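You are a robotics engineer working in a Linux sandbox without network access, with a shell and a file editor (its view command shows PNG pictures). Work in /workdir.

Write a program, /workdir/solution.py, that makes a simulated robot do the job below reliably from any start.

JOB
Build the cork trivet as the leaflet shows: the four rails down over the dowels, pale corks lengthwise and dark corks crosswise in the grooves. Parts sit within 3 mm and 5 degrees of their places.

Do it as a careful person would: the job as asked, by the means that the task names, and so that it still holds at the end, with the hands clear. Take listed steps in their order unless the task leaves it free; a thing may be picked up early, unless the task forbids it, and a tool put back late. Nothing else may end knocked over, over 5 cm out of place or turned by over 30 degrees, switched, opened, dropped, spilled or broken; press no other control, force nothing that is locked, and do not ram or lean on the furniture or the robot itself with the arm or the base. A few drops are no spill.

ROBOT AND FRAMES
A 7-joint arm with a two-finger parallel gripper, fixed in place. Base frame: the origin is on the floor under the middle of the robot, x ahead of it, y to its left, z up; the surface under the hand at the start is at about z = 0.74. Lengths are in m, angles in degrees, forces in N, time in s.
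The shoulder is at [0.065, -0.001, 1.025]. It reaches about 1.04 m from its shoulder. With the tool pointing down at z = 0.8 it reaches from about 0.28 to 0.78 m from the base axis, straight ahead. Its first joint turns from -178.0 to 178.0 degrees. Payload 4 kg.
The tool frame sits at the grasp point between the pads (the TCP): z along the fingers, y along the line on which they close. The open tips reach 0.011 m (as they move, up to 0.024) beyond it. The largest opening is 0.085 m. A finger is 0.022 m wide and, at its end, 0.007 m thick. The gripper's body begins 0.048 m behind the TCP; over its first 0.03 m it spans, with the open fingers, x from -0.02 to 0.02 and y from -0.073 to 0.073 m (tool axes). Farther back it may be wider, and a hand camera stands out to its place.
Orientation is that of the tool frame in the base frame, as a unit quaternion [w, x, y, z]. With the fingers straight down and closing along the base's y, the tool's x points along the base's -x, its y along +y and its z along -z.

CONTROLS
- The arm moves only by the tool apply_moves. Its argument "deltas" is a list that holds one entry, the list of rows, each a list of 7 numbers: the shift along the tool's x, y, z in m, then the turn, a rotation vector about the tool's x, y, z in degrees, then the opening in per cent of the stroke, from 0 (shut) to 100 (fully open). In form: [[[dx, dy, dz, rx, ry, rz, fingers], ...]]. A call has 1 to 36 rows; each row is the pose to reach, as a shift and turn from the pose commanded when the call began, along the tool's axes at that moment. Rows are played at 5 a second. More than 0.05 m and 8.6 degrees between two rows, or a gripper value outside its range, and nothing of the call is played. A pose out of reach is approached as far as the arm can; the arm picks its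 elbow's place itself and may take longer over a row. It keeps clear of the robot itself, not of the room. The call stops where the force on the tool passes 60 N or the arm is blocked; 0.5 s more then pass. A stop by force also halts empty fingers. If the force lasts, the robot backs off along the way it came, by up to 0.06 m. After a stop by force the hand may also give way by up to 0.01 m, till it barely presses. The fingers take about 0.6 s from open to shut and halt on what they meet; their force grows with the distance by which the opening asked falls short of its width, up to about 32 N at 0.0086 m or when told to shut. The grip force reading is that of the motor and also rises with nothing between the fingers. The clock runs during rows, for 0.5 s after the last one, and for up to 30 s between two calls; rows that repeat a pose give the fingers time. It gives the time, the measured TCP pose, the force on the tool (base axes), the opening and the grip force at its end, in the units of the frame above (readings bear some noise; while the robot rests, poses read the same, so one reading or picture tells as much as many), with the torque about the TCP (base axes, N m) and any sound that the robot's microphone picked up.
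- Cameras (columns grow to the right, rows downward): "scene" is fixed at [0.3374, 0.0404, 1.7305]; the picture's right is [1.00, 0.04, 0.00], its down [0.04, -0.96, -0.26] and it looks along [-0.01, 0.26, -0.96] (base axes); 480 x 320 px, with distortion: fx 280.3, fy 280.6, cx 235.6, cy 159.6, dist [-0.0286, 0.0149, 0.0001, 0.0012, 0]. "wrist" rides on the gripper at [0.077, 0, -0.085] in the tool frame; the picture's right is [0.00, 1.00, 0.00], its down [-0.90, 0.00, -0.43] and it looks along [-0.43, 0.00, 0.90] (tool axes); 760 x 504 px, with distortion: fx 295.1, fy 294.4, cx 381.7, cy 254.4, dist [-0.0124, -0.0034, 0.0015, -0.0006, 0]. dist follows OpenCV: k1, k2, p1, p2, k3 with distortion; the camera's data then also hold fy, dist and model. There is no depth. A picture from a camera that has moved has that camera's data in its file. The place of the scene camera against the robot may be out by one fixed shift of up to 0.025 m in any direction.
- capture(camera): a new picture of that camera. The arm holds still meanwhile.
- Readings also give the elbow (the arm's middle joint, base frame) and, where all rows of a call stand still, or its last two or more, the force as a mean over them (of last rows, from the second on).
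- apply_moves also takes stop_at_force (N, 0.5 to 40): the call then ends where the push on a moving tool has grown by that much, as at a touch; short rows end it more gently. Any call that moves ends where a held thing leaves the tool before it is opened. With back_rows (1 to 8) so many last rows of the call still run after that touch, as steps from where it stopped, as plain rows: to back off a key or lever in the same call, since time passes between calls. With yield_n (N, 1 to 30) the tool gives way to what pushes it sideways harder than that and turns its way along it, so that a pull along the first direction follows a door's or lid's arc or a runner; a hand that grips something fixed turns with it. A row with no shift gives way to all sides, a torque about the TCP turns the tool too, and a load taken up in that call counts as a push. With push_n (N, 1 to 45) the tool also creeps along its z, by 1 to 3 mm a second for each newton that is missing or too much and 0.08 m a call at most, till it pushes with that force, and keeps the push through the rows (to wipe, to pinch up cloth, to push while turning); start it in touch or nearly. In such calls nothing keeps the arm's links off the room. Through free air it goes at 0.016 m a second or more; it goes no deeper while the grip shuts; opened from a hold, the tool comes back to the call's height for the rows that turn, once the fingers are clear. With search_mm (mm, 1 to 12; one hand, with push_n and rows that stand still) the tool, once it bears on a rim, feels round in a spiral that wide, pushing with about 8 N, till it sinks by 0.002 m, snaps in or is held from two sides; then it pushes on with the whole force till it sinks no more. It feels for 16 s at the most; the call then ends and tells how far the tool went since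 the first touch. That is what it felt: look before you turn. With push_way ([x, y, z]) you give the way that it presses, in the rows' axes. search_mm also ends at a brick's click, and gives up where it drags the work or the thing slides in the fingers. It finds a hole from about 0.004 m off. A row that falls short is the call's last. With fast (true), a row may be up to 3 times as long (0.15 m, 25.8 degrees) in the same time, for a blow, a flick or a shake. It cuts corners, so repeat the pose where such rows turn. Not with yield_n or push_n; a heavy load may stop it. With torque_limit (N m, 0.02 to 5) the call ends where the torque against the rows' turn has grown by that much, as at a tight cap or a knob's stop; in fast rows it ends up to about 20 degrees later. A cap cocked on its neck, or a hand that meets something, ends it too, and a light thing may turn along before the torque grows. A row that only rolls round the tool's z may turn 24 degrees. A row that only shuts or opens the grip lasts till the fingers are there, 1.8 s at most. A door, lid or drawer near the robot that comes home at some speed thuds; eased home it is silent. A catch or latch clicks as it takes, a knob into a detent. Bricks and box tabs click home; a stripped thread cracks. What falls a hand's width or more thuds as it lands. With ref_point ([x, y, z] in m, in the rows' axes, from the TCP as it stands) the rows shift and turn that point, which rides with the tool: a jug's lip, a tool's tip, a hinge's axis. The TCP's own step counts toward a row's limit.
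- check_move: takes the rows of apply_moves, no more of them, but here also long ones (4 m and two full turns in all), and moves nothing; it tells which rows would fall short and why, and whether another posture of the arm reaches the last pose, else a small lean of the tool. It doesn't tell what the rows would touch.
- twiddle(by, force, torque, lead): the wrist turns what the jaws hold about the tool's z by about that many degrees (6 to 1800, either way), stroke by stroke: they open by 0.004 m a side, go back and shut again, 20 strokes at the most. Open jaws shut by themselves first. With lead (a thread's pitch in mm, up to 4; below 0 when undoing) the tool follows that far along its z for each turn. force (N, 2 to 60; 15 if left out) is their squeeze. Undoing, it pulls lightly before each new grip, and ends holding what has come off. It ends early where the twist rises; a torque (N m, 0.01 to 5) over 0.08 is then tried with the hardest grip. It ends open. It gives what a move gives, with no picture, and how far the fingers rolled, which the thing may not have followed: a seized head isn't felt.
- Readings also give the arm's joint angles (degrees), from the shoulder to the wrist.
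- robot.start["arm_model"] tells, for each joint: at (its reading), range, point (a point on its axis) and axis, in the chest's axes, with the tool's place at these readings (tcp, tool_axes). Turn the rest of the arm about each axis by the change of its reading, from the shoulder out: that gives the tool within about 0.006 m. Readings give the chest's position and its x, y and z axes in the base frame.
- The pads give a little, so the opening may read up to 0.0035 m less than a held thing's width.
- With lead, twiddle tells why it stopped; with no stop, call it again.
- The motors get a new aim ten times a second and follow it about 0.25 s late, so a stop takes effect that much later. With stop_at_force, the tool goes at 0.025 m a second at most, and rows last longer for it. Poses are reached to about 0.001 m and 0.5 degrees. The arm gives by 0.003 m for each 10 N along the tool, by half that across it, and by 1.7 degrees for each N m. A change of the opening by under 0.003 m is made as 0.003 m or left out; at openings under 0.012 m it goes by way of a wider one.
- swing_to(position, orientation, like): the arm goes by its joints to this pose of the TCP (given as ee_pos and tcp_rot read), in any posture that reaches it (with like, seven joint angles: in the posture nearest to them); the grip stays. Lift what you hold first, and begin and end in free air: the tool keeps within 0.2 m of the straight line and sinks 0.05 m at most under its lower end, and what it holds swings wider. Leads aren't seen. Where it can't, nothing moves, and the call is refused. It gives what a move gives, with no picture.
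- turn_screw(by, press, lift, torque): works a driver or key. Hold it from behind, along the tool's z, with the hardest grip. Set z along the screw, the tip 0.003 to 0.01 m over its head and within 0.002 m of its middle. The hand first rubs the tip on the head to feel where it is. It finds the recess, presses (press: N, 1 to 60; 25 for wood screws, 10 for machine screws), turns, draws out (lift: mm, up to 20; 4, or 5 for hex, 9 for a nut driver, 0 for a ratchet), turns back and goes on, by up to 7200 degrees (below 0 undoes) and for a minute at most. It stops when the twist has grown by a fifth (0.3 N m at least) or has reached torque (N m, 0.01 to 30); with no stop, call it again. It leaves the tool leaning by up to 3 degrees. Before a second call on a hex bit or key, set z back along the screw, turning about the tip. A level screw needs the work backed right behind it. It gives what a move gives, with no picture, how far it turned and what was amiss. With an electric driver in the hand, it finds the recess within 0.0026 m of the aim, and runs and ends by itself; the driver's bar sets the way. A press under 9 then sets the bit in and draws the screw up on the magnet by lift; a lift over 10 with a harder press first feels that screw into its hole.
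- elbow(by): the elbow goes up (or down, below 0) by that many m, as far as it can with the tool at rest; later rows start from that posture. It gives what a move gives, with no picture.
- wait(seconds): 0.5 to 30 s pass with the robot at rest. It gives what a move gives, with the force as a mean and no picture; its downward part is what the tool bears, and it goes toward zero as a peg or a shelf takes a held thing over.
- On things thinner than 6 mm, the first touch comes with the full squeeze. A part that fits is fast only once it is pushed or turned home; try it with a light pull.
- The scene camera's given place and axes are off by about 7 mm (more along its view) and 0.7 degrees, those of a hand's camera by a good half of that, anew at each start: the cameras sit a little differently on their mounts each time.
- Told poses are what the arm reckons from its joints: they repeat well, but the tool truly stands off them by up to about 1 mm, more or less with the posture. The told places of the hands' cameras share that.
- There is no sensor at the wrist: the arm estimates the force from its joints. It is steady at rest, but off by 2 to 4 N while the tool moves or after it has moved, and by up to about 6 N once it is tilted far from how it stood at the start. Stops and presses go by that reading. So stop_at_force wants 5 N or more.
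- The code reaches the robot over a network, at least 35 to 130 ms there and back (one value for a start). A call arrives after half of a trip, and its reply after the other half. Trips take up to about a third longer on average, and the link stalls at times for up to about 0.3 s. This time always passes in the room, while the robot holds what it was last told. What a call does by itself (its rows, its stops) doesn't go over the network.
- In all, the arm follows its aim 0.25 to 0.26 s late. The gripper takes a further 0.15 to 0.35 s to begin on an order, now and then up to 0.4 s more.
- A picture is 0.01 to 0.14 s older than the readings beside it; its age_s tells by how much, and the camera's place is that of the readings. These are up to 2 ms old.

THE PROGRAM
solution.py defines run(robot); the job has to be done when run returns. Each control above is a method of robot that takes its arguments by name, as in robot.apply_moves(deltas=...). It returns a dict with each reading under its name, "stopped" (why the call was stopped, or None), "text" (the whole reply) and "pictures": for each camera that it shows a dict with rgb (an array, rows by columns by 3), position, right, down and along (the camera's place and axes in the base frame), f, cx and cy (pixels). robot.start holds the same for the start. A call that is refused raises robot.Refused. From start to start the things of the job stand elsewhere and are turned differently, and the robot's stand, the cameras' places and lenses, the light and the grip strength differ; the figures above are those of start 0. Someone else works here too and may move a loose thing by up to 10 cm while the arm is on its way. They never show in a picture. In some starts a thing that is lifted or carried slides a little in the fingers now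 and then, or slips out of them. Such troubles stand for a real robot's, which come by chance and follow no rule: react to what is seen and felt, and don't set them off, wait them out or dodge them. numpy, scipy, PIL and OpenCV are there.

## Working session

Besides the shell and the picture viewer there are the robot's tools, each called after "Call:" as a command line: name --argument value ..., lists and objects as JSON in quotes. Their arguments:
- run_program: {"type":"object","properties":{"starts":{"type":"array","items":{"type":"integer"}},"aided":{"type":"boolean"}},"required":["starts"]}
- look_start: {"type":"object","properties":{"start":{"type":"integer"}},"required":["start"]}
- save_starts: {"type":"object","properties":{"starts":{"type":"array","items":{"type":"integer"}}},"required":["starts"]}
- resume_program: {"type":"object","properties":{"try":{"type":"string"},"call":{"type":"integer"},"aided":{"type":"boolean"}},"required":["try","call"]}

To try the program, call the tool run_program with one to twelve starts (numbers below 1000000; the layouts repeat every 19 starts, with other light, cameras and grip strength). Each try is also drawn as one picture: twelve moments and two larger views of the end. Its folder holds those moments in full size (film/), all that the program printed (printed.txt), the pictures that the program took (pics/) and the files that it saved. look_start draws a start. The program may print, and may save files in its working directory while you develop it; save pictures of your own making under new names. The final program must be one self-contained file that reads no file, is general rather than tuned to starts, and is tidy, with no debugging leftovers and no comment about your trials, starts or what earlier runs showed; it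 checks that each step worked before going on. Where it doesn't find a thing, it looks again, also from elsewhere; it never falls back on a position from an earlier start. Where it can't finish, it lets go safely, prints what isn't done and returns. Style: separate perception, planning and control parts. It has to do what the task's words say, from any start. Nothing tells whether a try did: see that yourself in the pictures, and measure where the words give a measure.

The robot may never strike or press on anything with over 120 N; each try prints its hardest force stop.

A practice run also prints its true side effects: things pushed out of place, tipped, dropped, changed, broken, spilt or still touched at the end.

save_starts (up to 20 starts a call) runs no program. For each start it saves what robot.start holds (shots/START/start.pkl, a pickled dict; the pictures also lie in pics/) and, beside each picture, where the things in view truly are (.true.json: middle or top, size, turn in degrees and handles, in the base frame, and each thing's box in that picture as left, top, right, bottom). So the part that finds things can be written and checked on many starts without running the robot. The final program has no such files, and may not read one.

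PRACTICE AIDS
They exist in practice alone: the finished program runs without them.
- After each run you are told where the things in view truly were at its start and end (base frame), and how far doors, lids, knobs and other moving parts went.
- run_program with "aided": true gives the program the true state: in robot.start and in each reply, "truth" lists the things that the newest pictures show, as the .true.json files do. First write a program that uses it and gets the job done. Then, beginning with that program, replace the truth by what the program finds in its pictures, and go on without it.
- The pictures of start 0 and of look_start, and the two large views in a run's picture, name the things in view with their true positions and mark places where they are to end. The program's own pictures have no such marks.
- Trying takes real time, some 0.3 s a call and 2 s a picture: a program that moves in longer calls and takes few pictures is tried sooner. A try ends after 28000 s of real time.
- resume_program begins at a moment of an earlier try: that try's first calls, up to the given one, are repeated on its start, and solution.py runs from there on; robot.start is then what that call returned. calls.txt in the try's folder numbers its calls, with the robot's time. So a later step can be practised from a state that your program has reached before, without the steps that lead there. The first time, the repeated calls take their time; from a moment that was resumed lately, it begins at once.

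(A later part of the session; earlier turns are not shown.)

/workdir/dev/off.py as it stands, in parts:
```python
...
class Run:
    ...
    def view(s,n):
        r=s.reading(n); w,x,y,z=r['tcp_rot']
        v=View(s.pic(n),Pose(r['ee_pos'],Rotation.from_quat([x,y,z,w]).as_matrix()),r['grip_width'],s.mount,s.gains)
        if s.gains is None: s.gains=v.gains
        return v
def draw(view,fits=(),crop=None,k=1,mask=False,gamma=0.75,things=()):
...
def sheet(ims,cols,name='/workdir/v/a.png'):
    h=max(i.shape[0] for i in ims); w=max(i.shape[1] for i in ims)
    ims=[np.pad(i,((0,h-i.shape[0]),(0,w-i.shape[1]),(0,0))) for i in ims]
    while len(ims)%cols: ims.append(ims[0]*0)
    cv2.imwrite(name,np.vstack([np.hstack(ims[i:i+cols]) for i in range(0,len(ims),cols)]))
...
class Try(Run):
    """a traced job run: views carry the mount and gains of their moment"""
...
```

```bash
cd /workdir && cat src/50_job.py
```

```text
# ======================================================================================
# The job
# ======================================================================================

PATIENCE = 30                    # steps that may pass without a further part being seated
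BOARD_ROUGHLY = [0.01, 0.01, 0.01, 1, 1, 3]            # sigmas, before the camera is calibrated
BOARD_ON_TABLE = [0.01, 0.01, 0.0005, 0.1, 0.1, 3]
MOUNT_ERRORS = (0.0, 0.012, -0.012, 0.024, -0.024, 0.036, -0.036)      # tried along the camera's view
CALIBRATION_VIEWS = [            # twist, pitch, distance, shift to the side
    (100, -15, 0.27, 0), (60, 0, 0.21, 0.07), (20, -28, 0.2, -0.07),
    (-20, 0, 0.21, 0.07), (-60, 0, 0.21, -0.07), (-100, -25, 0.2, 0)]


class Job:
    def __init__(self, robot):
        self.arm, self.scene = Arm(robot), Scene()
        self.sweeps, self.calibrated, self.stale = 0, False, True
        self.tidy_board = None
        self.failed_grasps, self.failed_rests = [], []

    def run(self):
        most, idle = 0, 0
        while not self.is_done() and idle < PATIENCE:
            try:
                self.step()
            except Trouble as trouble:
                print(f"Trouble: {trouble}.")
                self.stale = True
                with contextlib.suppress(Trouble):
                    self.arm.rise_to(TABLE_Z + 0.08)
            seated = len(self.scene.seated)
            most, idle = max(most, seated), 0 if seated > most else idle + 1
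        self.finish()

    def is_done(self):
        return len(self.scene.seated) == len(SEATS) and not self.stale

    def step(self):
        grasp = self.arm.grasp
        if grasp and grasp.final and grasp.shape is self.scene.next_shape() and not self.stale:
            self.assemble()
        elif grasp:
            self.set_down()
        elif self.stale:
            self.take_stock()
        else:
            self.fetch()

    def finish(self):
        arm = self.arm
        with contextlib.suppress(Trouble):
            if arm.grasp:
                arm.feel(arm.pose.shifted(UP * (TABLE_Z - arm.pose.p[2])))
                arm.release(arm.grasp.width + RELEASE)
            arm.rise_to(TABLE_Z + 0.12)
        left = [f"{len(seats)} x {shape.name}" for shape in PARTS if (seats := self.scene.open_seats(shape))]
        print("The trivet is built." if self.is_done() else f"Not done: {', '.join(left) or 'the last check'}.")

    # ---- Looking

    def sweep(self):
        """Pictures of all that is in reach."""
        arm, poses = self.arm, plan_sweep(self.sweeps)
        if azimuth(arm.pose.p) < 0:
            poses.reverse()
        self.sweeps += 1
        arm.order = MAX_OPENING
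        if self.scene.table is None:
            arm.rise_to(poses[0].p[2])
            arm.swing(poses[0])
        views = []
        for pose in poses:
            arm.travel(pose, self.scene)
            views.append(arm.look())
        if arm.gains is None:
            arm.gains = View.balance(np.concatenate([view.picture["rgb"] for view in views]).astype(np.float32))
        return views

    def plan_of(self, views, height, cell):
        """A sweep's pictures, laid onto the plane at a height over the table."""
        views = [view.amended(self.arm.mount, self.arm.gains) for view in views]
        return TopView(views, Pose((0.3, 0, TABLE_Z + height)), (0.7, 1.0), cell, self.scene.tall())

    def find_furniture(self, views):
        scene = self.scene
        leaflet, scene.leaflet = scene.leaflet, None
        top = self.plan_of(views, 0.0, 0.004)
        table = find_table(top)
        scene.leaflet = table is not None and find_leaflet(top, table) or leaflet
        if table is None:
            raise Trouble("the table is not in sight")
        scene.table = table

    def take_stock(self):
        """Finds the table, the leaflet, the board and all parts anew."""
        scene, views = self.scene, self.sweep()
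        self.find_furniture(views)
        places = board_places(self.plan_of(views, RIB_TOP, 0.004), scene.table)
        if places:
            yaw = scene.board.yaw if scene.board else 0.0
            scene.board = Pose.flat(places[0].p, yaw + wrap(places[0].yaw - yaw, 180))
        elif scene.board is None:
            raise Trouble("the board is not in sight")
        if not self.calibrated:
            self.calibrate()
            self.find_furniture(views)
        top = self.plan_of(views, 0.014, 0.0025)
        where = top.within(scene.table, 0.02) & ~top.within(scene.board.out(BOARD.corners))
        scene.loose = []
        for part in find_parts(top, where):
            if scene.missing(part.shape) > 0 and not scene.on_board(part):
                scene.loose.append(part)
        scene.grid = self.plan_of(views, 0.0, 0.004)
        scene.room = find_room(scene.grid, scene.loose)
        self.inspect()
        self.stale = False

    def calibrate(self):
        """Finds how the camera sits on the hand, by looking at the board from all round."""
        arm, scene = self.arm, self.scene
        fits, heading = [], azimuth(scene.board.p) + 180
        for twist, pitch, distance, aside in CALIBRATION_VIEWS:
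            target = scene.board.p + aside * direction(heading + twist + 90)
            pose = plan_view(target, distance, scene, [heading + twist], pitch)
            if pose is None:
                continue
            arm.travel(pose, scene)
            view = arm.look()
            mounts = [arm.mount] if fits else [Pose((0, 0, ahead)) for ahead in MOUNT_ERRORS]
            fit = find_board([view.amended(mount, arm.gains) for mount in mounts], scene.board, scene.table, BOARD_ROUGHLY)
            arm.raise_elbow()
            if fit and fit.support > 0.65:
                fits.append(fit)
                arm.mount, scene.board, miss = calibrate(fits, fit.pose)
                if miss > 0.9:
                    raise Trouble("the views of the board do not agree")
        if len(fits) < 4:
            raise Trouble("the board was not seen well enough to calibrate the camera")
        self.calibrated = True

    def sight_board(self, view):
        """Measures the board where it was last seen; False if it is not there."""
        fit = fit_board(view, self.scene.board, BOARD_ON_TABLE, 0.003, self.scene.seated, self.arm.held())
        if fit.support > 0.55:
            self.scene.board = Pose.flat((*fit.pose.p[:2], TABLE_Z), fit.pose.yaw)
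        return fit.support > 0.55

    def view_board(self, headings=(90, 270)):
        """A picture from right over the board, which is sought round about if it has been moved."""
        arm, scene = self.arm, self.scene
        for _ in range(3):
            pose = plan_view(scene.board.p, 0.22, scene, [scene.board.yaw + heading for heading in headings])
            pose = pose or plan_view(scene.board.p, 0.22, scene)
            if pose is None:
                break
            arm.travel(pose, scene)
            view, aimed_at = arm.look(), scene.board
            if not self.sight_board(view):
                fit = find_board([view], scene.board, scene.table, BOARD_ON_TABLE, scene.seated, arm.held())
                if fit is None or fit.support < 0.45:
                    break
                scene.board = Pose.flat((*fit.pose.p[:2], TABLE_Z), fit.pose.yaw)
            if is_near(scene.board, aimed_at):
                return view
        raise Trouble("the board is not where it was seen")

    def side_view(self, point, distance):
        """A list with a further picture of a point, from another side; empty if there is no such view."""
        heading = bearing(-self.arm.pose.R[:, 0])
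        pose = plan_view(point, distance, self.scene, [heading + 60, heading - 60], 10)
        if pose is None:
            return []
        self.arm.travel(pose, self.scene)
        return [self.arm.look()]

    def inspect(self):
        """Looks the trivet over: for missing parts that lie astray on it, and that each seated part is in its place."""
        arm, scene = self.arm, self.scene
        arm.order = MAX_OPENING
        view = self.view_board()
        top, seated = board_top(view, scene.board), [scene.placed(seat) for seat in scene.seated]
        sought = [shape for shape in PARTS if self.stale and scene.missing(shape) > 0]
        if sought:
            views, where = [view] + self.side_view(scene.board.p, 0.24), unexplained(top, self.tidy_board, seated)
            for shape in sought:
                strays = find_strays(views, top, where, shape, seated + scene.loose)
                strays += [place for place in map(scene.placed, scene.open_seats(shape))
                           if is_seated(view, place, scene.things())
                           and not place.is_explained(strays + scene.loose, view.camera.p)]
                scene.loose += strays[:scene.missing(shape)]

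        def doubted(view, seats):
            return [seat for seat in seats if is_seated(view, scene.placed(seat), scene.things(but=seat)) is False]

        amiss = doubted(view, scene.seated)
        amiss = amiss and doubted(self.view_board((0, 180)), amiss)
        arm.raise_elbow()
        if amiss:
            scene.seated = [seat for seat in scene.seated if seat not in amiss]
            raise Trouble(f"a {amiss[0].shape.name} is not seen in its place")
        if not any(scene.missing(shape) > 0 for shape in sought) and not any(map(scene.on_board, scene.loose)):
            self.tidy_board = top

    def sight_part(self, part):
        """Measures a loose part from where the hand is, and from the side too unless it plainly lies level."""
        views = [self.arm.look()]
        fit = fit_level(views, part)
        if fit.support < 0.8 or fit.pose.p[2] > TABLE_Z + 0.02 or self.scene.on_board(part):
            views += self.side_view(part.pose.p, 0.2)
            fit = max(fit_level(views, part), fit_propped(views, part), key=lambda fit: fit.support)
        if fit.support < 0.5 or has_colour(views[0], Thing(part.shape, fit.pose)) is False:
            raise Trouble(f"the {part.shape.name} is not where it was seen")
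        part.pose = fit.pose

    def sight_hold(self, view):
        """Measures how the part lies in the fingers; False if it cannot be made out."""
        grasp = self.arm.grasp
        pose = fit_held(view, grasp.shape, view.tool @ grasp.hold)
        if pose:
            grasp.hold = view.tool.inverse() @ pose
        return pose is not None

    # ---- Handling

    def fetch(self):
        """Takes up the next part, after a close look."""
        arm, scene = self.arm, self.scene
        part = choose_part(scene, self.failed_grasps)
        if part is None:
            raise Trouble(f"no {scene.next_shape().name} is in sight")
        if self.settle(part):
            return
        grasp = plan_grasp(part, scene.obstacles(but=part), self.failed_grasps)
        hover = grasp.hand.shifted(UP * HOVER) if grasp else plan_view(part.pose.p, 0.2, scene)
        self.failed_grasps.append(grasp.hand if grasp else part.pose)
        if hover is None:
            raise Trouble(f"the {part.shape.name} is out of reach")
        arm.order = grasp.opening if grasp else MAX_OPENING
        arm.travel(hover, scene)
        self.sight_part(part)
        self.failed_grasps.pop()
        if not self.settle(part):
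            self.pick(part)

    def settle(self, part):
        """Presses home a loose part that has fallen into one of its seats; False if it has not."""
        scene = self.scene
        seat = next((seat for seat in scene.open_seats(part.shape) if part.lies_in(scene.placed(seat))), None)
        if seat is None or not self.press_home(seat):
            return False
        scene.loose.remove(part)
        self.inspect()
        return True

    def pick(self, part):
        arm, scene = self.arm, self.scene
        grasp = plan_grasp(part, scene.obstacles(but=part), self.failed_grasps)
        self.failed_grasps.append(grasp.hand if grasp else part.pose)
        if grasp is None:
            raise Trouble(f"there is no way to take the {part.shape.name}")
        arm.order = grasp.opening
        arm.travel(grasp.hand.nudged((0, 0, -0.03, 0, 0, 0)), scene)
        if arm.feel(grasp.hand, way=grasp.hand.R[:, 2]) > 0.003:
            raise Trouble(f"the fingers met something on the way to the {part.shape.name}")
        held = abs(arm.grip(0.0) - grasp.width) < 0.004
        if held and part.shape in RAILS:
            held = fit_held(arm.look(), part.shape, part.pose) is not None
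        if not held:
            arm.release(grasp.opening)
            raise Trouble(f"the fingers did not close on the {part.shape.name} as planned")
        self.failed_grasps.pop()
        scene.loose.remove(part)
        arm.grasp = grasp
        arm.rise(0.03)

    def set_down(self):
        """Lays the held part on bare table; a rail that is not right way up is tipped onto its next face."""
        arm, scene, grasp = self.arm, self.scene, self.arm.grasp
        hand = plan_rest(grasp, arm.pose, scene, self.failed_rests)
        if hand is None:
            self.failed_rests.clear()
            raise Trouble(f"there is no room to set the {grasp.shape.name} down")
        self.failed_rests.append((hand @ grasp.hold).p)
        arm.travel(hand.shifted(UP * 0.03), scene)
        if arm.feel(hand) > 0.008:
            raise Trouble("something lies where the part was to be set down")
        self.failed_rests.pop()
        lying = arm.pose @ grasp.hold
        arm.release(grasp.width + RELEASE)
        arm.move(arm.pose.nudged((0, 0, -0.03, 0, 0, 0)), 0.01)
        middle = lying.p - np.sign(grasp.roll_over) * RAIL_SIDE / 2 * direction(lying.yaw + 90)
        scene.loose.append(Thing(grasp.shape, Pose.flat((*middle[:2], TABLE_Z + grasp.shape.width / 2), lying.yaw)))

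    def assemble(self):
        """Puts the held part into the farthest of its seats, presses it home and checks the trivet."""
        arm, scene = self.arm, self.scene
        seat = max(scene.open_seats(arm.grasp.shape),
                   key=lambda seat: np.linalg.norm(scene.placed(seat).pose.p - arm.pose.p))
        if not any(self.insert(seat) for _ in range(4)):
            raise Trouble(f"the {seat.shape.name} does not go into its seat")
        arm.release(arm.grasp.width + RELEASE)
        arm.rise(0.025)
        if not self.press_home(seat):
            raise Trouble(f"the {seat.shape.name} is not felt in its seat")
        self.inspect()

    def insert(self, seat):
        """Lowers the held part as far into its seat as the fingers can follow; False if it did not go in."""
        arm, scene, grasp = self.arm, self.scene, self.arm.grasp
        is_rail, flip = seat.shape in RAILS, plan_flip(seat, grasp, scene)
        if flip is None:
            raise Trouble(f"the seat of the {seat.shape.name} is out of reach")

        def hand_at(height, outward=0.0):
            shift = UP * height + outward * unit(scene.board.R @ (seat.pose.p * (1, 1, 0)))
            return (scene.placed(seat).pose @ Pose.flat((0, 0, 0), flip) @ grasp.hold.inverse()).shifted(shift)

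        arm.travel(hand_at(0.028, 0.022 if is_rail else 0.0), scene)
        view = arm.look()
        if not self.sight_hold(view) and is_rail:
            raise Trouble(f"the {seat.shape.name} cannot be made out in the fingers")
        if not self.sight_board(view):
            self.view_board()
            return False
        if is_rail:
            arm.move(hand_at(0.026))
        goal = just_clear(hand_at(0.0), hand_skin(grasp.width, grasp.width + RELEASE), scene.obstacles())
        left = arm.feel(goal)
        if is_rail and 0.0015 < left < 0.008:
            left = arm.wiggle(goal, scene.placed(seat).pose.R[:, 0])
        went_in = left < 0.003
        if went_in and is_rail:
            view = arm.look()
            went_in = (self.sight_hold(view) and self.sight_board(view)
                       and on_dowels(view.tool @ grasp.hold, scene.placed(seat)))
        if not went_in:
            arm.rise(0.025)
        return went_in

    def press_home(self, seat):
        """Presses on a part with shut fingers, harder if it is tight; True once its top is felt at the right height."""
        arm, scene = self.arm, self.scene
        top = scene.placed(seat).pose.p + UP * seat.shape.width / 2
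        home = hand_pose(top + UP * tip_reach(0.0), bearing(-arm.pose.R[:, 0]))
        arm.grip(0.0)
        if not is_near(arm.pose.shifted(UP * (home.p[2] - arm.pose.p[2])), home):
            arm.travel(home.shifted(UP * 0.025), scene)
        for force in (10.0, 25.0):
            depth = 0.003 + 0.0004 * force
            height = arm.feel(home.shifted(-UP * depth), force) - depth
            arm.rise(0.012)
            if not 0.002 < height < 0.009:
                break
        if abs(height) <= 0.002:
            scene.seated.append(seat)
        return abs(height) <= 0.002


def run(robot):
    Job(robot).run()
```

```bash
cd /workdir && cat dev/off.py dev/hooks.py dev/exp_drop.py dev/tr.sh dev/ed.py dev/t13.py; ls runs | tail -8; ls runs/024_start36 2>/dev/null || ls runs/024*
```

```text
"""offline helpers"""
import sys,glob,json,pickle,os
exec(''.join(open(f).read() for f in sorted(glob.glob('/workdir/src/*.py'))))
np.set_printoptions(linewidth=200,suppress=True,precision=3)
def mm(step): return np.round(np.r_[np.array(step[:3])*1e3,step[3:]],2).tolist()
class Run:
    def __init__(s,d,mount=None):
        s.d=d if d.startswith('/') else '/workdir/runs/'+d; s.log=pickle.load(open(s.d+'/log.pkl','rb')); s.mount=mount or Pose(); s.gains=None
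        s.caps=[i for i,l in enumerate(s.log) if l[0]=='capture']
        fs=sorted(glob.glob(s.d+'/pics/*.json'),key=lambda f:int(os.path.basename(f).split('_')[0]))
        fs=[f[:-5] for f in fs if not os.path.basename(f).startswith('000') and 'true' not in f]
        s.files=dict(zip(s.caps[::-1],fs[::-1])); s.files[0]=s.d+'/pics/000_wrist'
    def pic(s,n):
        p=json.load(open(s.files[n]+'.json'))
        for k in('position','right','down','along','dist'): p[k]=np.array(p[k])
        p['rgb']=cv2.imread(s.files[n]+'.png')[:,:,::-1].copy(); return p
    def reading(s,n):
        while not(isinstance(s.log[n][2],dict) and 'ee_pos' in s.log[n][2]): n-=1
        return s.log[n][2]
    def view(s,n):
        r=s.reading(n); w,x,y,z=r['tcp_rot']
        v=View(s.pic(n),Pose(r['ee_pos'],Rotation.from_quat([x,y,z,w]).as_matrix()),r['grip_width'],s.mount,s.gains)
        if s.gains is None: s.gains=v.gains
        return v
def draw(view,fits=(),crop=None,k=1,mask=False,gamma=0.75,things=()):
    im=np.clip((np.clip(view.picture['rgb']*view.gains,0,255)/255.)**gamma*255,0,255).astype(np.uint8)[:,:,::-1].copy()
    if mask: im[view.clear<.5]=(im[view.clear<.5]*.6+np.array([80,0,0])).astype(np.uint8)
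    x0,y0=0,0
    if crop: x0,y0,w,h=crop; im=im[y0:y0+h,x0:x0+w]
    im=cv2.resize(im,None,fx=k,fy=k,interpolation=cv2.INTER_CUBIC)
    def dot(q,c,r=1): cv2.circle(im,(int(((q[0]-x0+.5)*k-.5)*16),int(((q[1]-y0+.5)*k-.5)*16)),int(16*r),c,-1,cv2.LINE_AA,4)
    for f in fits:
        for m in f.matches:
            if not len(m.points) or m.view is not view: continue
            r=m.misses(f.pose)
            for q,p,e in zip(view.project(f.pose.out(m.points)),m.pixels,r):
                dot(q,(0,255,255) if abs(e)<1 else (255,0,255))
                if abs(e)>=1: dot(p,(0,0,255))
    for t in things:
        e=t.shape.outline(t.pose.into(view.camera.p))
        for q in view.project(t.pose.out(e.points)):
            if abs(q).max()<2000: dot(q,(255,255,0))
    return im
def sheet(ims,cols,name='/workdir/v/a.png'):
    h=max(i.shape[0] for i in ims); w=max(i.shape[1] for i in ims)
    ims=[np.pad(i,((0,h-i.shape[0]),(0,w-i.shape[1]),(0,0))) for i in ims]
    while len(ims)%cols: ims.append(ims[0]*0)
    cv2.imwrite(name,np.vstack([np.hstack(ims[i:i+cols]) for i in range(0,len(ims),cols)]))
NAMES={'long frame rail':LONG_RAIL,'short frame rail':SHORT_RAIL,'pale trivet cork':PALE_CORK,'dark trivet cork':DARK_CORK,'trivet board':BOARD}
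def truths(R,calls):
    out=[]
    for n in calls:
        for t in R.log[n][2].get('truth',[]):
            if t['name'] in NAMES and not any(o.shape is NAMES[t['name']] and np.linalg.norm(o.pose.p-t['centre'])<.003 for o in out):
                out.append(Thing(NAMES[t['name']],Pose.flat(t['centre'],t['yaw']+(90 if 'cork' in t['name'] else 0))))
    return out
def versus(p,T):
    c=[t for t in T if t.shape is p.shape]
    if not c: return None
    t=min(c,key=lambda t:np.linalg.norm(t.pose.p-p.pose.p))
    return np.round(np.r_[(p.pose.p-t.pose.p)*1e3,wrap(p.pose.yaw-t.pose.yaw,180)],1).tolist()
def P(x): return None if x is None else Pose(*x)
BYNAME={s.name:s for s in PARTS}
class Try(Run):
    """a traced job run: views carry the mount and gains of their moment"""
    def __init__(s,d):
        super().__init__(d); s.states=pickle.load(open(s.d+'/states.pkl','rb')); last=s.states[max(s.states)]
        s.mount=P(last['mount']); s.gains=last['gains']
    def scene(s,n):
        t=s.states[n]
        return Scene(t['table'],t['leaflet'] and Thing(LEAFLET,P(t['leaflet'])),P(t['board']),[SEATS[i] for i in t['seated']],[Thing(BYNAME[a],P(b)) for a,b in t['loose']])
    def held(s,n):
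        h=s.states[n]['held']; return h and Thing(BYNAME[h[0]],s.view(n).tool@P(h[1]))
    def where(s,*names): return [n for n,t in s.states.items() if tuple(t['stack'][-len(names):])==names]
def around(view,point,w,h):
    c=view.project(np.asarray(point)); return (int(np.clip(c[0]-w/2,0,view.width-w)),int(np.clip(c[1]-h/2,0,view.height-h)),w,h)


# ---- development hooks
import pickle as _pk, time as _time, traceback as _tb
_T=open('trace.txt','w'); _R=[None]; _depth=[0]
def tr(*a): print('%4d'%(_R[0].n if _R[0] else 0),' '*_depth[0],*a,file=_T,flush=True)
def mm(step): return np.round(np.r_[np.array(step[:3])*1e3,step[3:]],2).tolist()
class Recorder:
    def __init__(s, robot):
        s._r=robot; s.start=robot.start; s.Refused=robot.Refused; s.log=[]; s.n=0; s.truth=robot.start.get('truth'); _R[0]=s
        s.log.append(('start',{}, {k:v for k,v in robot.start.items() if k!='pictures'})); s.states={}
    def __getattr__(s,name):
        def call(**kw):
            s.n+=1
            try: r=getattr(s._r,name)(**kw)
            except s.Refused as e:
                s.log.append((name,kw,str(e))); tr('REFUSED',name,e); raise
            if r.get('truth'): s.truth=r['truth']
            s.log.append((name,kw,{k:v for k,v in r.items() if k!='pictures'}))
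            extra=[l for l in r['text'].split('\n') if not l.startswith(('t:','ee_pos','tcp_rot','ft_','grip_','joint','elbow','chest','taken'))]
            if name=='capture':
                j=getattr(s,'job',None)
                if j: s.states[s.n]=snapshot(j)
                tr('capture')
            elif name!='check_move':
                tr(name,len(kw['deltas'][0]) if 'deltas' in kw else '','t=%.0f'%r['t'],r['ee_pos'],'j',np.round(r['joint angles']).astype(int).tolist(),'g',r['grip_width'],'F',r['ft_force'],*([str(r['stopped'])[:60],extra] if r['stopped'] or extra else []))
            return r
        return call
    def save(s): _pk.dump(s.log,open('log.pkl','wb')); _pk.dump(s.states,open('states.pkl','wb'))
def snapshot(j):
    P=lambda p: None if p is None else (p.p,p.R)
    return dict(mount=P(j.arm.mount),gains=j.arm.gains,board=P(j.scene.board),seated=[SEATS.index(x) for x in j.scene.seated],table=j.scene.table,
                leaflet=P(j.scene.leaflet.pose) if j.scene.leaflet else None,loose=[(x.shape.name,P(x.pose)) for x in j.scene.loose],
                held=(j.arm.grasp.shape.name,P(j.arm.grasp.hold)) if j.arm.grasp else None,stack=[f.name for f in _tb.extract_stack() if f.name in vars(Job)])
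def _wrap(owner,name,show=None,quiet=False):
    f=owner[name] if isinstance(owner,dict) else getattr(owner,name)
    def g(*a,**k):
        t=_time.process_time()
        if not show: tr('>',name)
        _depth[0]+=1; _Q[0]+=quiet
        try: r=f(*a,**k)
        except Trouble as e: tr('!!',name,e); raise
        finally: _depth[0]-=1; _Q[0]-=quiet
        if show and not _Q[0]: tr(name,show(r,*a,**k),'(%.2fs)'%(_time.process_time()-t))
        return r
    owner.__setitem__(name,g) if isinstance(owner,dict) else setattr(owner,name,g)
_Q=[0]
def _fit(r,ref): return 'None' if r is None else '%.2f/%.2f %s'%(r.lengthwise,r.crosswise,mm(ref.step_to(r.pose)))
def _thing(t): return '%s %s %.0f up%s'%(t.shape.name,np.round(t.pose.p,4).tolist(),t.pose.yaw,np.round(t.pose.R[2],2).tolist())
for _n in list(vars(Job)):
    if not _n.startswith('_') and _n not in('step','run','sight_board','sight_hold','is_done'): _wrap(Job,_n)
_G=globals()
_wrap(_G,'fit_part',lambda r,v,s,g,*a,**k: s.name+' '+_fit(r,g))
_wrap(_G,'fit_board',lambda r,v,g,*a,**k: _fit(r,g))
_wrap(_G,'find_board',lambda r,v,g,*a,**k: _fit(r,g),True)
for _n in('fit_level','fit_propped'): _wrap(_G,_n,lambda r,v,p,*a,**k: '%.2f/%.2f '%(r.lengthwise,r.crosswise)+_thing(Thing(p.shape,r.pose)),True)
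_wrap(_G,'find_strays',lambda r,v,t,w,s,*a,**k: s.name+''.join(' | '+_thing(t) for t in r),True)
_wrap(_G,'find_parts',lambda r,*a,**k: ''.join('\n          '+_thing(t) for t in r),True)
_wrap(_G,'find_leaflet',lambda r,*a,**k: r and _thing(r))
_wrap(_G,'calibrate',lambda r,*a,**k: (mm(Pose().step_to(r[0])),r[1].p.round(4).tolist(),round(r[1].yaw,2),r[2]))
_wrap(_G,'plan_grasp',lambda r,*a,**k: r and (r.hand.p.round(4).tolist(),'lean',lean_of(r.hand).round().tolist(),'tw %.0f'%twist_of(r.hand),r.opening,r.final,r.roll_over))
_wrap(_G,'plan_rest',lambda r,*a,**k: r and (r.p.round(4).tolist(),'lean',lean_of(r).round().tolist(),'tw %.0f'%twist_of(r)))
_wrap(_G,'choose_part',lambda r,*a,**k: r and _thing(r),True)
_wrap(_G,'on_dowels',lambda r,p,s: (r,mm(s.pose.step_to(p))))
_wrap(_G,'fit_held',lambda r,v,s,e: (s.name,r and mm(e.step_to(r))))
_G['is_seated']=(lambda f: lambda v,s,o: (_Q.__setitem__(0,_Q[0]+1),r:=f(v,s,o),_Q.__setitem__(0,_Q[0]-1),r is False and 'doubted' in [f.name for f in _tb.extract_stack()] and tr('NOT SEATED',_thing(s)),r)[-1])(is_seated)
_wrap(Arm,'feel',lambda r,*a,**k: 'left %.4f'%r)
def run(robot):
    robot=Recorder(robot)
    try:
        robot.job=Job(robot); exp(robot.job) if 'exp' in _G else robot.job.run()
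    finally: robot.save()
_wrap(Arm,'wiggle',lambda r,*a,**k: 'left %.4f'%r)


def exp(job):
    rng=np.random.default_rng(int(job.arm.robot.start['pictures']['wrist']['rgb'].sum())+SALT)
    orig=Job.assemble; tried=set()
    def assemble(self):
        arm,scene=self.arm,self.scene; k=len(scene.seated)
        if k not in tried and rng.random()<(P_RAIL if k<4 else P_CORK):
            tried.add(k)
            for _ in range(50):
                over=rng.random()<P_BOARD
                p=scene.board.out((rng.uniform(-.12,.12),rng.uniform(-.09,.09),0)) if over else arm.pose.p+np.r_[rng.normal(0,.02,2),0]
                tilt=rng.normal(0,5 if arm.grasp.shape in RAILS else 12),rng.normal(0,15)
                hand=hand_pose((*p[:2],0),bearing(-arm.pose.R[:,0])+rng.uniform(-1,1)*(90 if over else 15),*tilt)
                skin=np.concatenate([hand_skin(arm.grasp.width),arm.grasp.hold.out(arm.grasp.shape.skin)])
                hand=hand.shifted(UP*(CARRY_LEVEL-hand.out(skin)[:,2].min()))
                if strain(hand)<3 and scene.leaflet_gap(hand.out(skin))>.02: break
            arm.travel(hand,scene); name=arm.grasp.shape.name
            arm.release(MAX_OPENING)
            raise Trouble(f'PROVOKED at {k} call {arm.robot.n}: {name} '+('over board %s'%(scene.board.into(p)[:2]*1e3).round() if over else 'at pick'))
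        tried.add(k)
        return orig(self)
    Job.assemble=assemble
    job.run()
SALT,P_RAIL,P_CORK,P_BOARD=1,.7,.3,.8
#!/bin/bash
# tr.sh run from to : compact trace of calls from..to
awk -v a=$2 -v b=$3 '$1 ~ /^[0-9]+$/ {on=($1>=a && $1<=b)} on' /workdir/runs/$1/trace.txt | grep -vE "^ +[0-9]+ +capture|^          [a-z]" | sed -E "s/ +/ /g; s/None \['mean force.*//; s/None \['out of reach.*/OOR/; s/stopped in row ([0-9]+): the force.*/TOUCH\1/; s/\([0-9.]+s\)//; s/np\.(float64|True_|False_)/\1/g; s/apply_moves/mv/; s/, /,/g" | cut -c1-170
import os; os.chdir('/workdir')
def sub(f,a,b,n=1):
    f=[x for x in ('src/'+g for g in os.listdir('src')) if x.startswith('src/'+f)][0] if f.isdigit() else f
    s=open(f).read(); assert a in s,(f,a); open(f,'w').write(s.replace(a,b,n))
def swap(f,start,end,new):
    """replace from `start` up to (not including) `end`"""
    f=[x for x in ('src/'+g for g in os.listdir('src')) if x.startswith('src/'+f)][0]
    s=open(f).read(); i=s.index(start); j=s.index(end,i+1) if end else len(s); open(f,'w').write(s[:i]+new+s[j:])
exec(open('/workdir/dev/off.py').read())
rows=[]
for d in sys.argv[1:]:
    R=Try(d)
    for n in R.where('sight_part'):
        v=R.view(n); sc=R.scene(n); part=min(sc.loose,key=lambda p:np.linalg.norm((p.pose.p-v.tool.p)[:2]))
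        if part.shape not in RAILS: continue
        g=leaning(v,part,0,0); s=np.array([0.01, 0.01, 0.001, 0.1, 0.1, 5])
        fs=[fit_part([v],part.shape,g.nudged((0,0,0,roll,0,0)),s[[0,2,1,3,5,4]] if roll%180 else s,0.006) for roll in(0,90,180,270)]
        b=max(fs,key=lambda f:f.support)
        if b.lengthwise<.8: continue
        ends=Thing(part.shape,b.pose).on_axis((-part.shape.hole_x,part.shape.hole_x))
        m=np.array([np.mean([end_mismatch(v,Thing(part.shape,f.pose),e) for e in ends]) for f in fs]); S=np.array([f.support for f in fs])
        k=m.argmin(); o=np.sort(m)
        print(d[:3],n,part.shape.name[:5],'mis',k,'%.3f +%.3f'%(o[0],o[1]-o[0]),'sup',S.argmax(),'%.2f %+.2f'%(S[k],S[k]-np.delete(S,k).max()),'z%.1f'%((fs[k].pose.p[2]-.748)*1e3),'<<<' if k!=S.argmax() else '')
022_start9
023_start23
023_start24
023_start35
024_start26
024_start32
024_start35
024_start36
calls.txt
film
film.png
log.pkl
pics
printed.txt
solution.py
states.pkl
trace.txt
```

```bash
cd /workdir && dev/tr.sh 024_start36 55 140
```

```text
 55 mv 9 t=104 [0.6192,-0.0587,1.1005] j [-29,46,-54,41,25,103,82] g 0.0851 F [0.7,-1.0,1.2]
 57 mv 9 t=107 [0.5151,-0.3306,1.1012] j [-58,45,-50,41,22,103,84] g 0.0851 F [0.7,-0.8,1.3]
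 59 mv 9 t=110 [0.2885,-0.5146,1.1022] j [-87,44,-46,41,19,102,85] g 0.0851 F [0.9,-0.9,1.8]
 61 mv 9 t=112 [0.002,-0.5604,1.1014] j [-116,43,-41,41,16,102,87] g 0.0851 F [0.1,0.5,0.0]
 62 > find_furniture
 62 > plan_of
 62 find_leaflet leaflet [0.616,0.416,0.74] -42 up[0.0,-0.34,0.94] 
 62 > plan_of
 62 > plan_of
 62 find_parts 
 62 > plan_of
 62 > inspect
 62 > view_board
 63 mv 36 t=131 [0.4592,0.3359,0.8657] j [34,41,-22,87,30,59,-112] g 0.0851 F [0.9,0.0,1.6]
 64 mv 1 t=132 [0.4583,0.337,0.8615] j [34,42,-22,86,30,59,-112] g 0.0851 F [0.8,-0.9,0.9]
 65 fit_board 0.98/0.91 [-0.06,-0.38,-0.2,-0.01,0.01,0.26] 
 66 elbow t=133 [0.4582,0.337,0.8616] j [40,40,-12,86,22,57,-106] g 0.0851 F [0.8,-0.5,0.1] OOR
 66 > fetch
 66 choose_part long rail [0.4995,0.435,0.7481] 171 up[0.0,0.0,-1.0] 
 66 > settle
 66 plan_grasp ([0.4829,0.4376,0.775],'lean',[0.0,0.0,-0.0],'tw -55',0.034,False,float64(-52.0)) 
 67 mv 7 t=135 [0.4836,0.4374,0.8547] j [35,53,-25,64,21,68,-68] g 0.0337 F [1.2,-1.5,2.0]
 67 > sight_part
 68 fit_level 0.95/0.61 long rail [0.4998,0.4346,0.7478] 171 up[-0.0,0.0,-1.0] 
 68 > side_view
 69 mv 10 t=138 [0.4929,0.451,0.8647] j [34,50,-16,65,4,62,-115] g 0.0337 F [-0.3,-1.6,0.3]
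 70 fit_level 0.84/0.58 long rail [0.5,0.4346,0.7474] 171 up[-0.0,0.0,-1.0] 
 70 fit_propped 0.88/0.83 long rail [0.4999,0.4348,0.7472] 171 up[-0.01,0.05,-1.0] 
 70 > settle
 70 > pick
 70 plan_grasp ([0.4827,0.4364,0.7739],'lean',[2.0,-1.0,0.0],'tw -55',0.034,False,float64(-52.0)) 
 71 mv 11 t=143 [0.4817,0.4351,0.8028] j [33,54,-25,71,23,56,-70] g 0.0337 F [1.6,-3.0,1.5]
 72 mv 7 t=145 [0.4829,0.4364,0.774] j [34,57,-24,72,24,53,-70] g 0.0337 F [0.2,-2.0,1.8]
 72 feel left 0.0001 
 73 mv 1 t=147 [0.4833,0.4364,0.7743] j [34,57,-24,72,24,53,-70] g 0.016 F [-0.2,-1.6,1.2] 
 74 fit_part long rail 1.00/0.00 [0.08,-0.18,-0.19,-0.0,-0.18,-0.06] 
 74 fit_part long rail 1.00/0.00 [-0.03,-0.17,-0.46,-0.0,-0.01,-0.06] 
 74 fit_part long rail 1.00/0.00 [-0.36,-0.18,-0.22,-0.01,7.57,-0.06] 
 74 fit_part long rail 1.00/0.00 [0.96,-0.17,-0.67,-0.0,-7.52,-0.04] 
 74 fit_part long rail 1.00/0.00 [-0.2,-0.18,-0.04,-0.01,15.23,-0.07] 
 74 fit_part long rail 1.00/0.00 [1.73,-0.17,-0.58,-0.0,-15.05,-0.02] 
 74 fit_part long rail 0.91/0.00 [-0.04,-0.16,-0.54,-0.0,0.1,-0.05] 
 74 fit_part long rail 0.91/0.00 [-0.44,-0.17,-0.26,-0.01,7.59,-0.06] 
 74 fit_part long rail 0.91/0.00 [0.84,-0.16,-0.58,-0.0,-7.51,-0.03] 
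 74 fit_part long rail 0.91/0.00 [-0.44,-0.16,-0.12,-0.01,15.23,-0.07] 
 74 fit_part long rail 0.91/0.00 [1.39,-0.16,-0.46,-0.0,-15.07,-0.01] 
 74 fit_part long rail 0.91/0.00 [-0.03,-0.18,-0.45,-0.0,-0.01,-0.05] 
 74 fit_part long rail 0.91/0.00 [-0.26,-0.19,-0.15,-0.01,7.58,-0.06] 
 74 fit_part long rail 0.91/0.00 [1.08,-0.18,-0.75,-0.0,-7.53,-0.04] 
 74 fit_part long rail 0.91/0.00 [0.04,-0.19,0.04,-0.01,15.24,-0.06] 
 74 fit_part long rail 0.91/0.00 [2.13,-0.16,-0.72,-0.0,-15.01,-0.01] 
 74 fit_held ('long rail',None) 
 75 mv 1 t=149 [0.4834,0.4364,0.7744] j [34,57,-24,72,24,53,-70] g 0.034 F [-0.3,-1.5,1.3] 
 75 !! pick the fingers did not close on the long rail as planned
 75 !! fetch the fingers did not close on the long rail as planned
 76 mv 4 t=150 [0.4829,0.4366,0.82] j [33,53,-25,70,22,58,-69] g 0.034 F [0.5,-1.4,0.0]
 76 > take_stock
 76 > sweep
 77 mv 22 t=155 [0.2198,0.4485,0.9905] j [30,46,-73,80,37,84,51] g 0.0851 F [2.1,-2.3,0.1]
 78 mv 8 t=157 [0.0691,0.4042,1.1018] j [35,40,-91,79,30,94,67] g 0.0851 F [1.5,-2.4,0.3]
 80 mv 7 t=160 [0.2709,0.3458,1.1012] j [5,40,-90,79,30,94,67] g 0.0851 F [0.8,-1.9,1.4]
 82 mv 7 t=162 [0.4149,0.1939,1.1006] j [-25,41,-92,79,30,95,66] g 0.0851 F [1.9,-3.0,0.9]
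 84 mv 7 t=164 [0.4645,-0.0096,1.1022] j [-55,41,-93,79,31,96,66] g 0.0851 F [0.8,-1.7,0.8]
 86 mv 7 t=166 [0.4044,-0.2093,1.1029] j [-85,41,-94,79,32,96,65] g 0.0851 F [1.6,-1.3,0.9]
 88 mv 7 t=169 [0.2544,-0.3555,1.1012] j [-114,43,-95,79,33,97,64] g 0.0851 F [0.4,-1.1,0.9]
 90 mv 7 t=171 [0.0509,-0.4038,1.1019] j [-145,44,-96,79,34,97,63] g 0.0851 F [2.0,-1.3,1.0]
 91 > find_furniture
 91 > plan_of
 91 find_leaflet leaflet [0.612,0.42,0.74] -42 up[0.0,-0.34,0.94] 
 91 > plan_of
 91 > plan_of
 91 find_parts 
 91 > plan_of
 91 > inspect
 91 > view_board
 92 mv 31 t=190 [0.4523,0.3365,0.8577] j [23,47,-43,86,45,66,-123] g 0.0851 F [0.6,-0.8,0.7]
 93 fit_board 0.09/0.90 [2.67,-0.14,-0.12,-0.01,0.02,0.28] 
 93 find_board 0.99/0.91 [2.69,-3.14,-0.21,0.01,0.02,0.28] 
 94 elbow t=192 [0.4523,0.3363,0.8572] j [44,40,-6,88,18,55,-103] g 0.0851 F [2.2,-1.0,1.7] OOR
 94 > fetch
 94 choose_part long rail [0.3804,0.0895,0.7481] 134 up[-0.0,-0.0,1.0] 
 94 > settle
 94 plan_grasp ([0.3861,0.0836,0.773],'lean',[0.0,-0.0,0.0],'tw -60',0.034,True_,float64(0.0)) 
 95 mv 8 t=196 [0.3863,0.0846,0.852] j [5,22,-11,123,7,36,-67] g 0.0344 F [2.5,-2.6,1.7]
 95 > sight_part
 96 fit_level 0.97/0.64 long rail [0.3805,0.0894,0.7479] 135 up[-0.0,-0.0,1.0] 
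 96 > side_view
 97 mv 10 t=198 [0.3641,0.0852,0.8648] j [-7,27,-30,116,15,52,-17] g 0.0344 F [1.4,-2.7,0.6]
 98 fit_level 0.92/0.70 long rail [0.3805,0.0894,0.7475] 134 up[-0.0,0.0,1.0] 
 98 fit_propped 0.91/0.92 long rail [0.3801,0.0892,0.7467] 134 up[0.0,0.03,1.0] 
 98 > settle
 98 > pick
 98 plan_grasp ([0.3864,0.0839,0.7716],'lean',[-1.0,1.0,0.0],'tw -61',0.034,True_,float64(0.0)) 
 99 mv 11 t=204 [0.3863,0.0839,0.8008] j [8,30,-9,124,11,28,-72] g 0.0344 F [0.9,-0.6,0.6]
 100 mv 8 t=206 [0.3865,0.0841,0.7718] j [10,34,-7,125,13,23,-73] g 0.0344 F [2.8,-1.4,1.3]
 100 feel left 0.0002 
 101 mv 1 t=207 [0.3866,0.0841,0.7719] j [10,34,-7,125,13,23,-73] g 0.016 F [2.8,-1.2,2.0] 
 102 fit_part long rail 0.93/1.00 [0.2,-0.48,0.33,-0.07,-0.17,0.05] 
 102 fit_held ('long rail',[0.2,-0.48,0.33,-0.07,-0.17,0.05]) 
 103 mv 3 t=209 [0.3869,0.0841,0.8021] j [9,30,-9,124,11,29,-71] g 0.016 F [1.0,-1.3,1.1]
 103 > assemble
 103 > insert
 104 mv 20 t=213 [0.4424,0.3617,0.8097] j [25,49,-32,87,30,53,-20] g 0.016 F [1.5,-1.5,0.2]
 105 fit_part long rail 0.79/0.43 [0.02,0.68,-0.19,-0.06,-0.78,-0.11] 
 105 fit_part long rail 0.76/0.50 [0.04,0.66,-0.93,-0.06,-0.3,-0.13] 
 105 fit_part long rail 0.75/0.43 [-0.15,0.72,0.31,-0.05,6.39,-0.08] 
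 105 fit_part long rail 0.78/0.50 [0.35,0.66,-1.47,-0.06,-7.61,-0.12] 
 105 fit_part long rail 0.69/0.29 [5.6,0.91,2.53,-0.02,10.55,0.07] 
 105 fit_part long rail 0.75/0.50 [0.73,0.66,-1.81,-0.06,-15.06,-0.12] 
 105 fit_part long rail 0.70/0.12 [1.01,0.69,-0.98,-0.01,-0.2,-0.15] 
 105 fit_part long rail 0.66/0.14 [5.0,0.81,0.58,-0.01,5.11,-0.04] 
 105 fit_part long rail 0.69/0.12 [1.33,0.68,-1.36,-0.02,-7.48,-0.16] 
 105 fit_part long rail 0.58/0.07 [4.15,0.98,3.23,-0.01,6.82,0.29] 
 105 fit_part long rail 0.69/0.12 [1.8,0.67,-1.59,-0.01,-14.53,-0.16] 
 105 fit_part long rail 0.66/0.43 [-0.51,0.64,-0.86,-0.03,-0.2,-0.14] 
 105 fit_part long rail 0.65/0.36 [-0.57,0.68,0.27,-0.04,6.52,-0.12] 
 105 fit_part long rail 0.67/0.43 [-0.26,0.63,-1.38,-0.02,-7.01,-0.17] 
 105 fit_part long rail 0.63/0.57 [4.8,0.88,2.79,-0.04,10.88,0.04] 
 105 fit_part long rail 0.58/0.36 [0.13,0.65,-1.54,-0.02,-12.35,-0.28] 
 105 fit_held ('long rail',[0.14,0.66,-1.5,-0.06,0.39,-0.12]) 
 105 fit_board 0.97/0.98 [0.02,-0.11,-0.4,-0.14,-0.01,0.03] 
 106 mv 2 t=215 [0.4586,0.3484,0.8091] j [22,50,-33,86,31,55,-19] g 0.016 F [1.6,-1.3,1.3]
 107 mv 7 t=217 [0.458,0.3483,0.7835] j [23,52,-32,87,32,52,-20] g 0.016 F [2.3,-1.8,-0.2]
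 107 feel left -0.0004 
 108 fit_part long rail 0.80/0.86 [0.08,-0.05,0.11,-0.04,0.04,0.03] 
 108 fit_held ('long rail',[0.08,-0.05,0.11,-0.04,0.04,0.03]) 
 108 fit_board 0.90/1.00 [-0.14,0.65,-0.82,-0.1,0.02,0.14] 
 108 on_dowels (True_,[0.29,-0.18,1.22,-0.04,-0.12,-179.99]) 
 109 mv 1 t=218 [0.4578,0.3483,0.7835] j [23,52,-32,87,32,51,-20] g 0.0229 F [2.3,-1.9,0.2] 
 110 mv 3 t=220 [0.4579,0.3473,0.8087] j [23,49,-33,86,31,54,-18] g 0.0229 F [0.4,-1.2,0.5]
 110 > press_home
 111 mv 1 t=221 [0.4579,0.3473,0.8085] j [23,49,-33,86,31,54,-18] g 0.0 F [0.4,-1.2,0.6] 
 112 mv 7 t=223 [0.4517,0.3421,0.7876] j [23,50,-32,89,32,50,-20] g 0.0 F [0.7,-3.4,0.4] TOUCH7
 112 feel left 0.0069 
 113 mv 2 t=224 [0.4525,0.3427,0.7999] j [22,49,-32,89,31,51,-19] g 0.0 F [1.1,-1.4,0.6]
 113 > inspect
 113 > view_board
 114 mv 16 t=228 [0.4568,0.3361,0.862] j [45,39,-3,87,17,55,-101] g 0.0851 F [-0.1,-0.9,0.9]
 115 fit_board 0.99/0.88 [0.15,0.02,-0.5,-0.03,0.03,0.01] 
 115 > fetch
 115 choose_part long rail [0.4994,0.4348,0.7475] 171 up[0.0,0.0,-1.0] 
 115 > settle
 115 plan_grasp ([0.4581,0.4413,0.7744],'lean',[0.0,0.0,-0.0],'tw -57',0.034,False,float64(-52.0)) 
 116 mv 7 t=230 [0.4576,0.4415,0.8531] j [40,50,-17,68,15,64,-66] g 0.0344 F [1.8,-0.8,0.9]
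 116 > sight_part
 117 fit_level 0.99/1.00 long rail [0.4968,0.4352,0.749] 171 up[-0.0,-0.0,1.0] 
 117 > settle
 117 > pick
 117 plan_grasp ([0.4887,0.4365,0.774],'lean',[0.0,-0.0,0.0],'tw 125',0.034,True_,float64(0.0)) 
 118 mv 22 t=236 [0.4785,0.4381,0.8273] j [24,62,-52,66,47,72,78] g 0.0344 F [0.5,-1.6,-0.4]
 119 mv 5 t=237 [0.4885,0.4367,0.8036] j [24,65,-54,65,51,72,96] g 0.0344 F [2.2,-1.8,0.8]
 120 mv 8 t=240 [0.4883,0.4364,0.7742] j [24,68,-53,66,52,69,96] g 0.0344 F [0.9,-0.8,2.1]
 120 feel left 0.0002 
 121 mv 1 t=241 [0.4882,0.4364,0.7741] j [24,68,-53,66,52,69,96] g 0.016 F [0.9,-0.8,2.0] 
 122 fit_part long rail 0.81/0.79 [-3.06,-0.02,-0.39,-0.01,0.88,-0.02] 
 122 fit_held ('long rail',[-3.06,-0.02,-0.39,-0.01,0.88,-0.02]) 
 123 mv 3 t=242 [0.4885,0.4363,0.8046] j [24,66,-55,65,51,73,97] g 0.016 F [0.9,-1.5,0.5]
 123 > assemble
 123 > insert
 124 mv 23 t=247 [0.5689,0.2418,0.8084] j [9,52,-31,78,29,57,0] g 0.016 F [1.1,-1.9,1.2]
 125 fit_part long rail 0.74/0.79 [-2.83,-0.71,-0.59,-0.01,-0.03,-0.15] 
 125 fit_held ('long rail',[-2.83,-0.71,-0.59,-0.01,-0.03,-0.15]) 
 125 fit_board 1.00/1.00 [-0.22,-0.44,-0.74,-0.12,-0.01,0.02] 
 126 mv 2 t=249 [0.5546,0.2582,0.8075] j [11,52,-31,80,29,56,-2] g 0.016 F [0.4,-2.1,1.1]
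 127 mv 6 t=250 [0.5543,0.2587,0.7835] j [12,54,-30,80,30,54,-3] g 0.016 F [0.3,-0.9,1.1]
 127 feel left -0.0001 
 128 fit_part long rail 0.68/0.57 [0.47,0.35,-0.21,-0.01,1.41,-0.06] 
 128 fit_part long rail 0.73/0.57 [0.37,0.21,-1.84,-0.01,0.25,0.05] 
 128 fit_part long rail 0.72/0.93 [-0.66,0.08,-1.89,-0.01,5.45,0.07] 
 128 fit_part long rail 0.78/0.57 [0.74,0.49,1.2,-0.02,-4.88,-0.21] 
 128 fit_part long rail 0.71/1.00 [-1.12,0.07,-2.14,-0.0,12.6,0.1] 
 128 fit_part long rail 0.79/0.14 [0.23,0.55,1.93,0.0,-12.13,-0.24] 
 128 fit_part long rail 0.64/0.14 [0.15,0.21,-1.54,0.01,0.7,0.05] 
 128 fit_part long rail 0.66/0.14 [-0.31,0.14,-2.54,0.01,7.16,0.12] 
 128 fit_part long rail 0.66/0.14 [0.28,0.54,1.74,0.0,-4.27,-0.21] 
 128 fit_part long rail 0.55/0.14 [-0.8,0.07,-2.08,0.02,11.53,0.15] 
 128 fit_part long rail 0.68/0.14 [0.06,0.57,2.42,0.01,-11.27,-0.25] 
 128 fit_part long rail 0.68/0.14 [-0.23,0.29,-1.31,-0.01,1.35,-0.01] 
 128 fit_part long rail 0.69/0.14 [-0.91,0.18,-2.46,0.0,7.52,0.13] 
 128 fit_part long rail 0.70/0.14 [0.12,0.47,0.62,-0.01,-4.34,-0.21] 
 128 fit_part long rail 0.69/0.25 [-1.53,0.14,-2.78,0.01,14.5,0.19] 
 128 fit_part long rail 0.74/0.57 [-10.75,0.54,-0.76,-0.0,-11.12,-0.27] 
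 128 fit_held ('long rail',[-0.49,0.07,-2.36,-0.01,-3.4,0.1]) 
 128 fit_board 1.00/1.00 [-0.29,0.13,-0.84,-0.14,-0.03,-0.07] 
 128 on_dowels (True_,[-0.24,-0.08,-0.42,-0.28,-3.44,0.09]) 
 129 mv 1 t=252 [0.5544,0.2588,0.7839] j [12,54,-30,80,30,54,-3] g 0.0229 F [0.2,-0.8,1.4] 
 130 mv 3 t=254 [0.5544,0.2589,0.8088] j [12,52,-30,80,29,56,-2] g 0.0229 F [1.3,-1.2,0.4]
 130 > press_home
 131 mv 1 t=255 [0.5542,0.2589,0.8086] j [12,52,-30,80,29,56,-2] g 0.0 F [1.3,-1.2,0.4] 
 132 mv 8 t=257 [0.5467,0.2501,0.7877] j [11,52,-30,82,29,53,-2] g 0.0 F [1.1,-2.0,2.8] TOUCH8
 132 feel left 0.0070 
 133 mv 2 t=258 [0.547,0.2502,0.7997] j [11,51,-30,82,28,55,-2] g 0.0 F [0.6,-2.5,0.3]
 133 > inspect
 133 > view_board
 134 mv 17 t=262 [0.4573,0.3363,0.8611] j [47,39,0,88,14,54,-99] g 0.0851 F [0.2,-0.2,-0.2]
 135 fit_board 0.97/0.78 [0.3,0.15,-0.49,-0.0,0.01,0.0] 
 135 > fetch
 135 choose_part short rail [0.5552,0.163,0.7478] 52 up[-0.0,-0.0,1.0] 
 135 > settle
 135 plan_grasp ([0.5518,0.1585,0.7728],'lean',[-0.0,0.0,0.0],'tw 34',0.034,True_,float64(0.0)) 
 136 mv 17 t=267 [0.5521,0.1578,0.8528] j [-1,44,-31,87,25,57,14] g 0.0344 F [1.0,-1.4,0.4]
 136 > sight_part
 137 fit_level 1.00/0.86 short rail [0.5561,0.1626,0.7469] 52 up[0.0,0.0,1.0] 
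 137 > settle
 137 > pick
 137 plan_grasp ([0.5526,0.1581,0.7719],'lean',[0.0,-0.0,0.0],'tw 34',0.034,True_,float64(0.0)) 
 138 mv 3 t=268 [0.552,0.159,0.8018] j [0,48,-30,89,29,51,12] g 0.0344 F [1.6,-0.5,2.1]
 139 mv 8 t=271 [0.5525,0.1575,0.7719] j [1,51,-28,90,30,47,11] g 0.0344 F [1.3,-2.0,1.3]
 139 feel left 0.0000 
 140 mv 1 t=272 [0.5526,0.1574,0.7721] j [1,51,-28,90,30,47,10] g 0.016 F [1.4,-1.3,0.7] 
```

```bash
cd /workdir && cat > dev/t20.py <<'E'
exec(open('/workdir/dev/off.py').read())
R=Try('024_start36')
ims=[]
for n in (68,70,74,117,122,135):
    v=R.view(n); ims.append(draw(v))
sheet(ims,2)
E
python dev/t20.py
```

```text
(no output)
```

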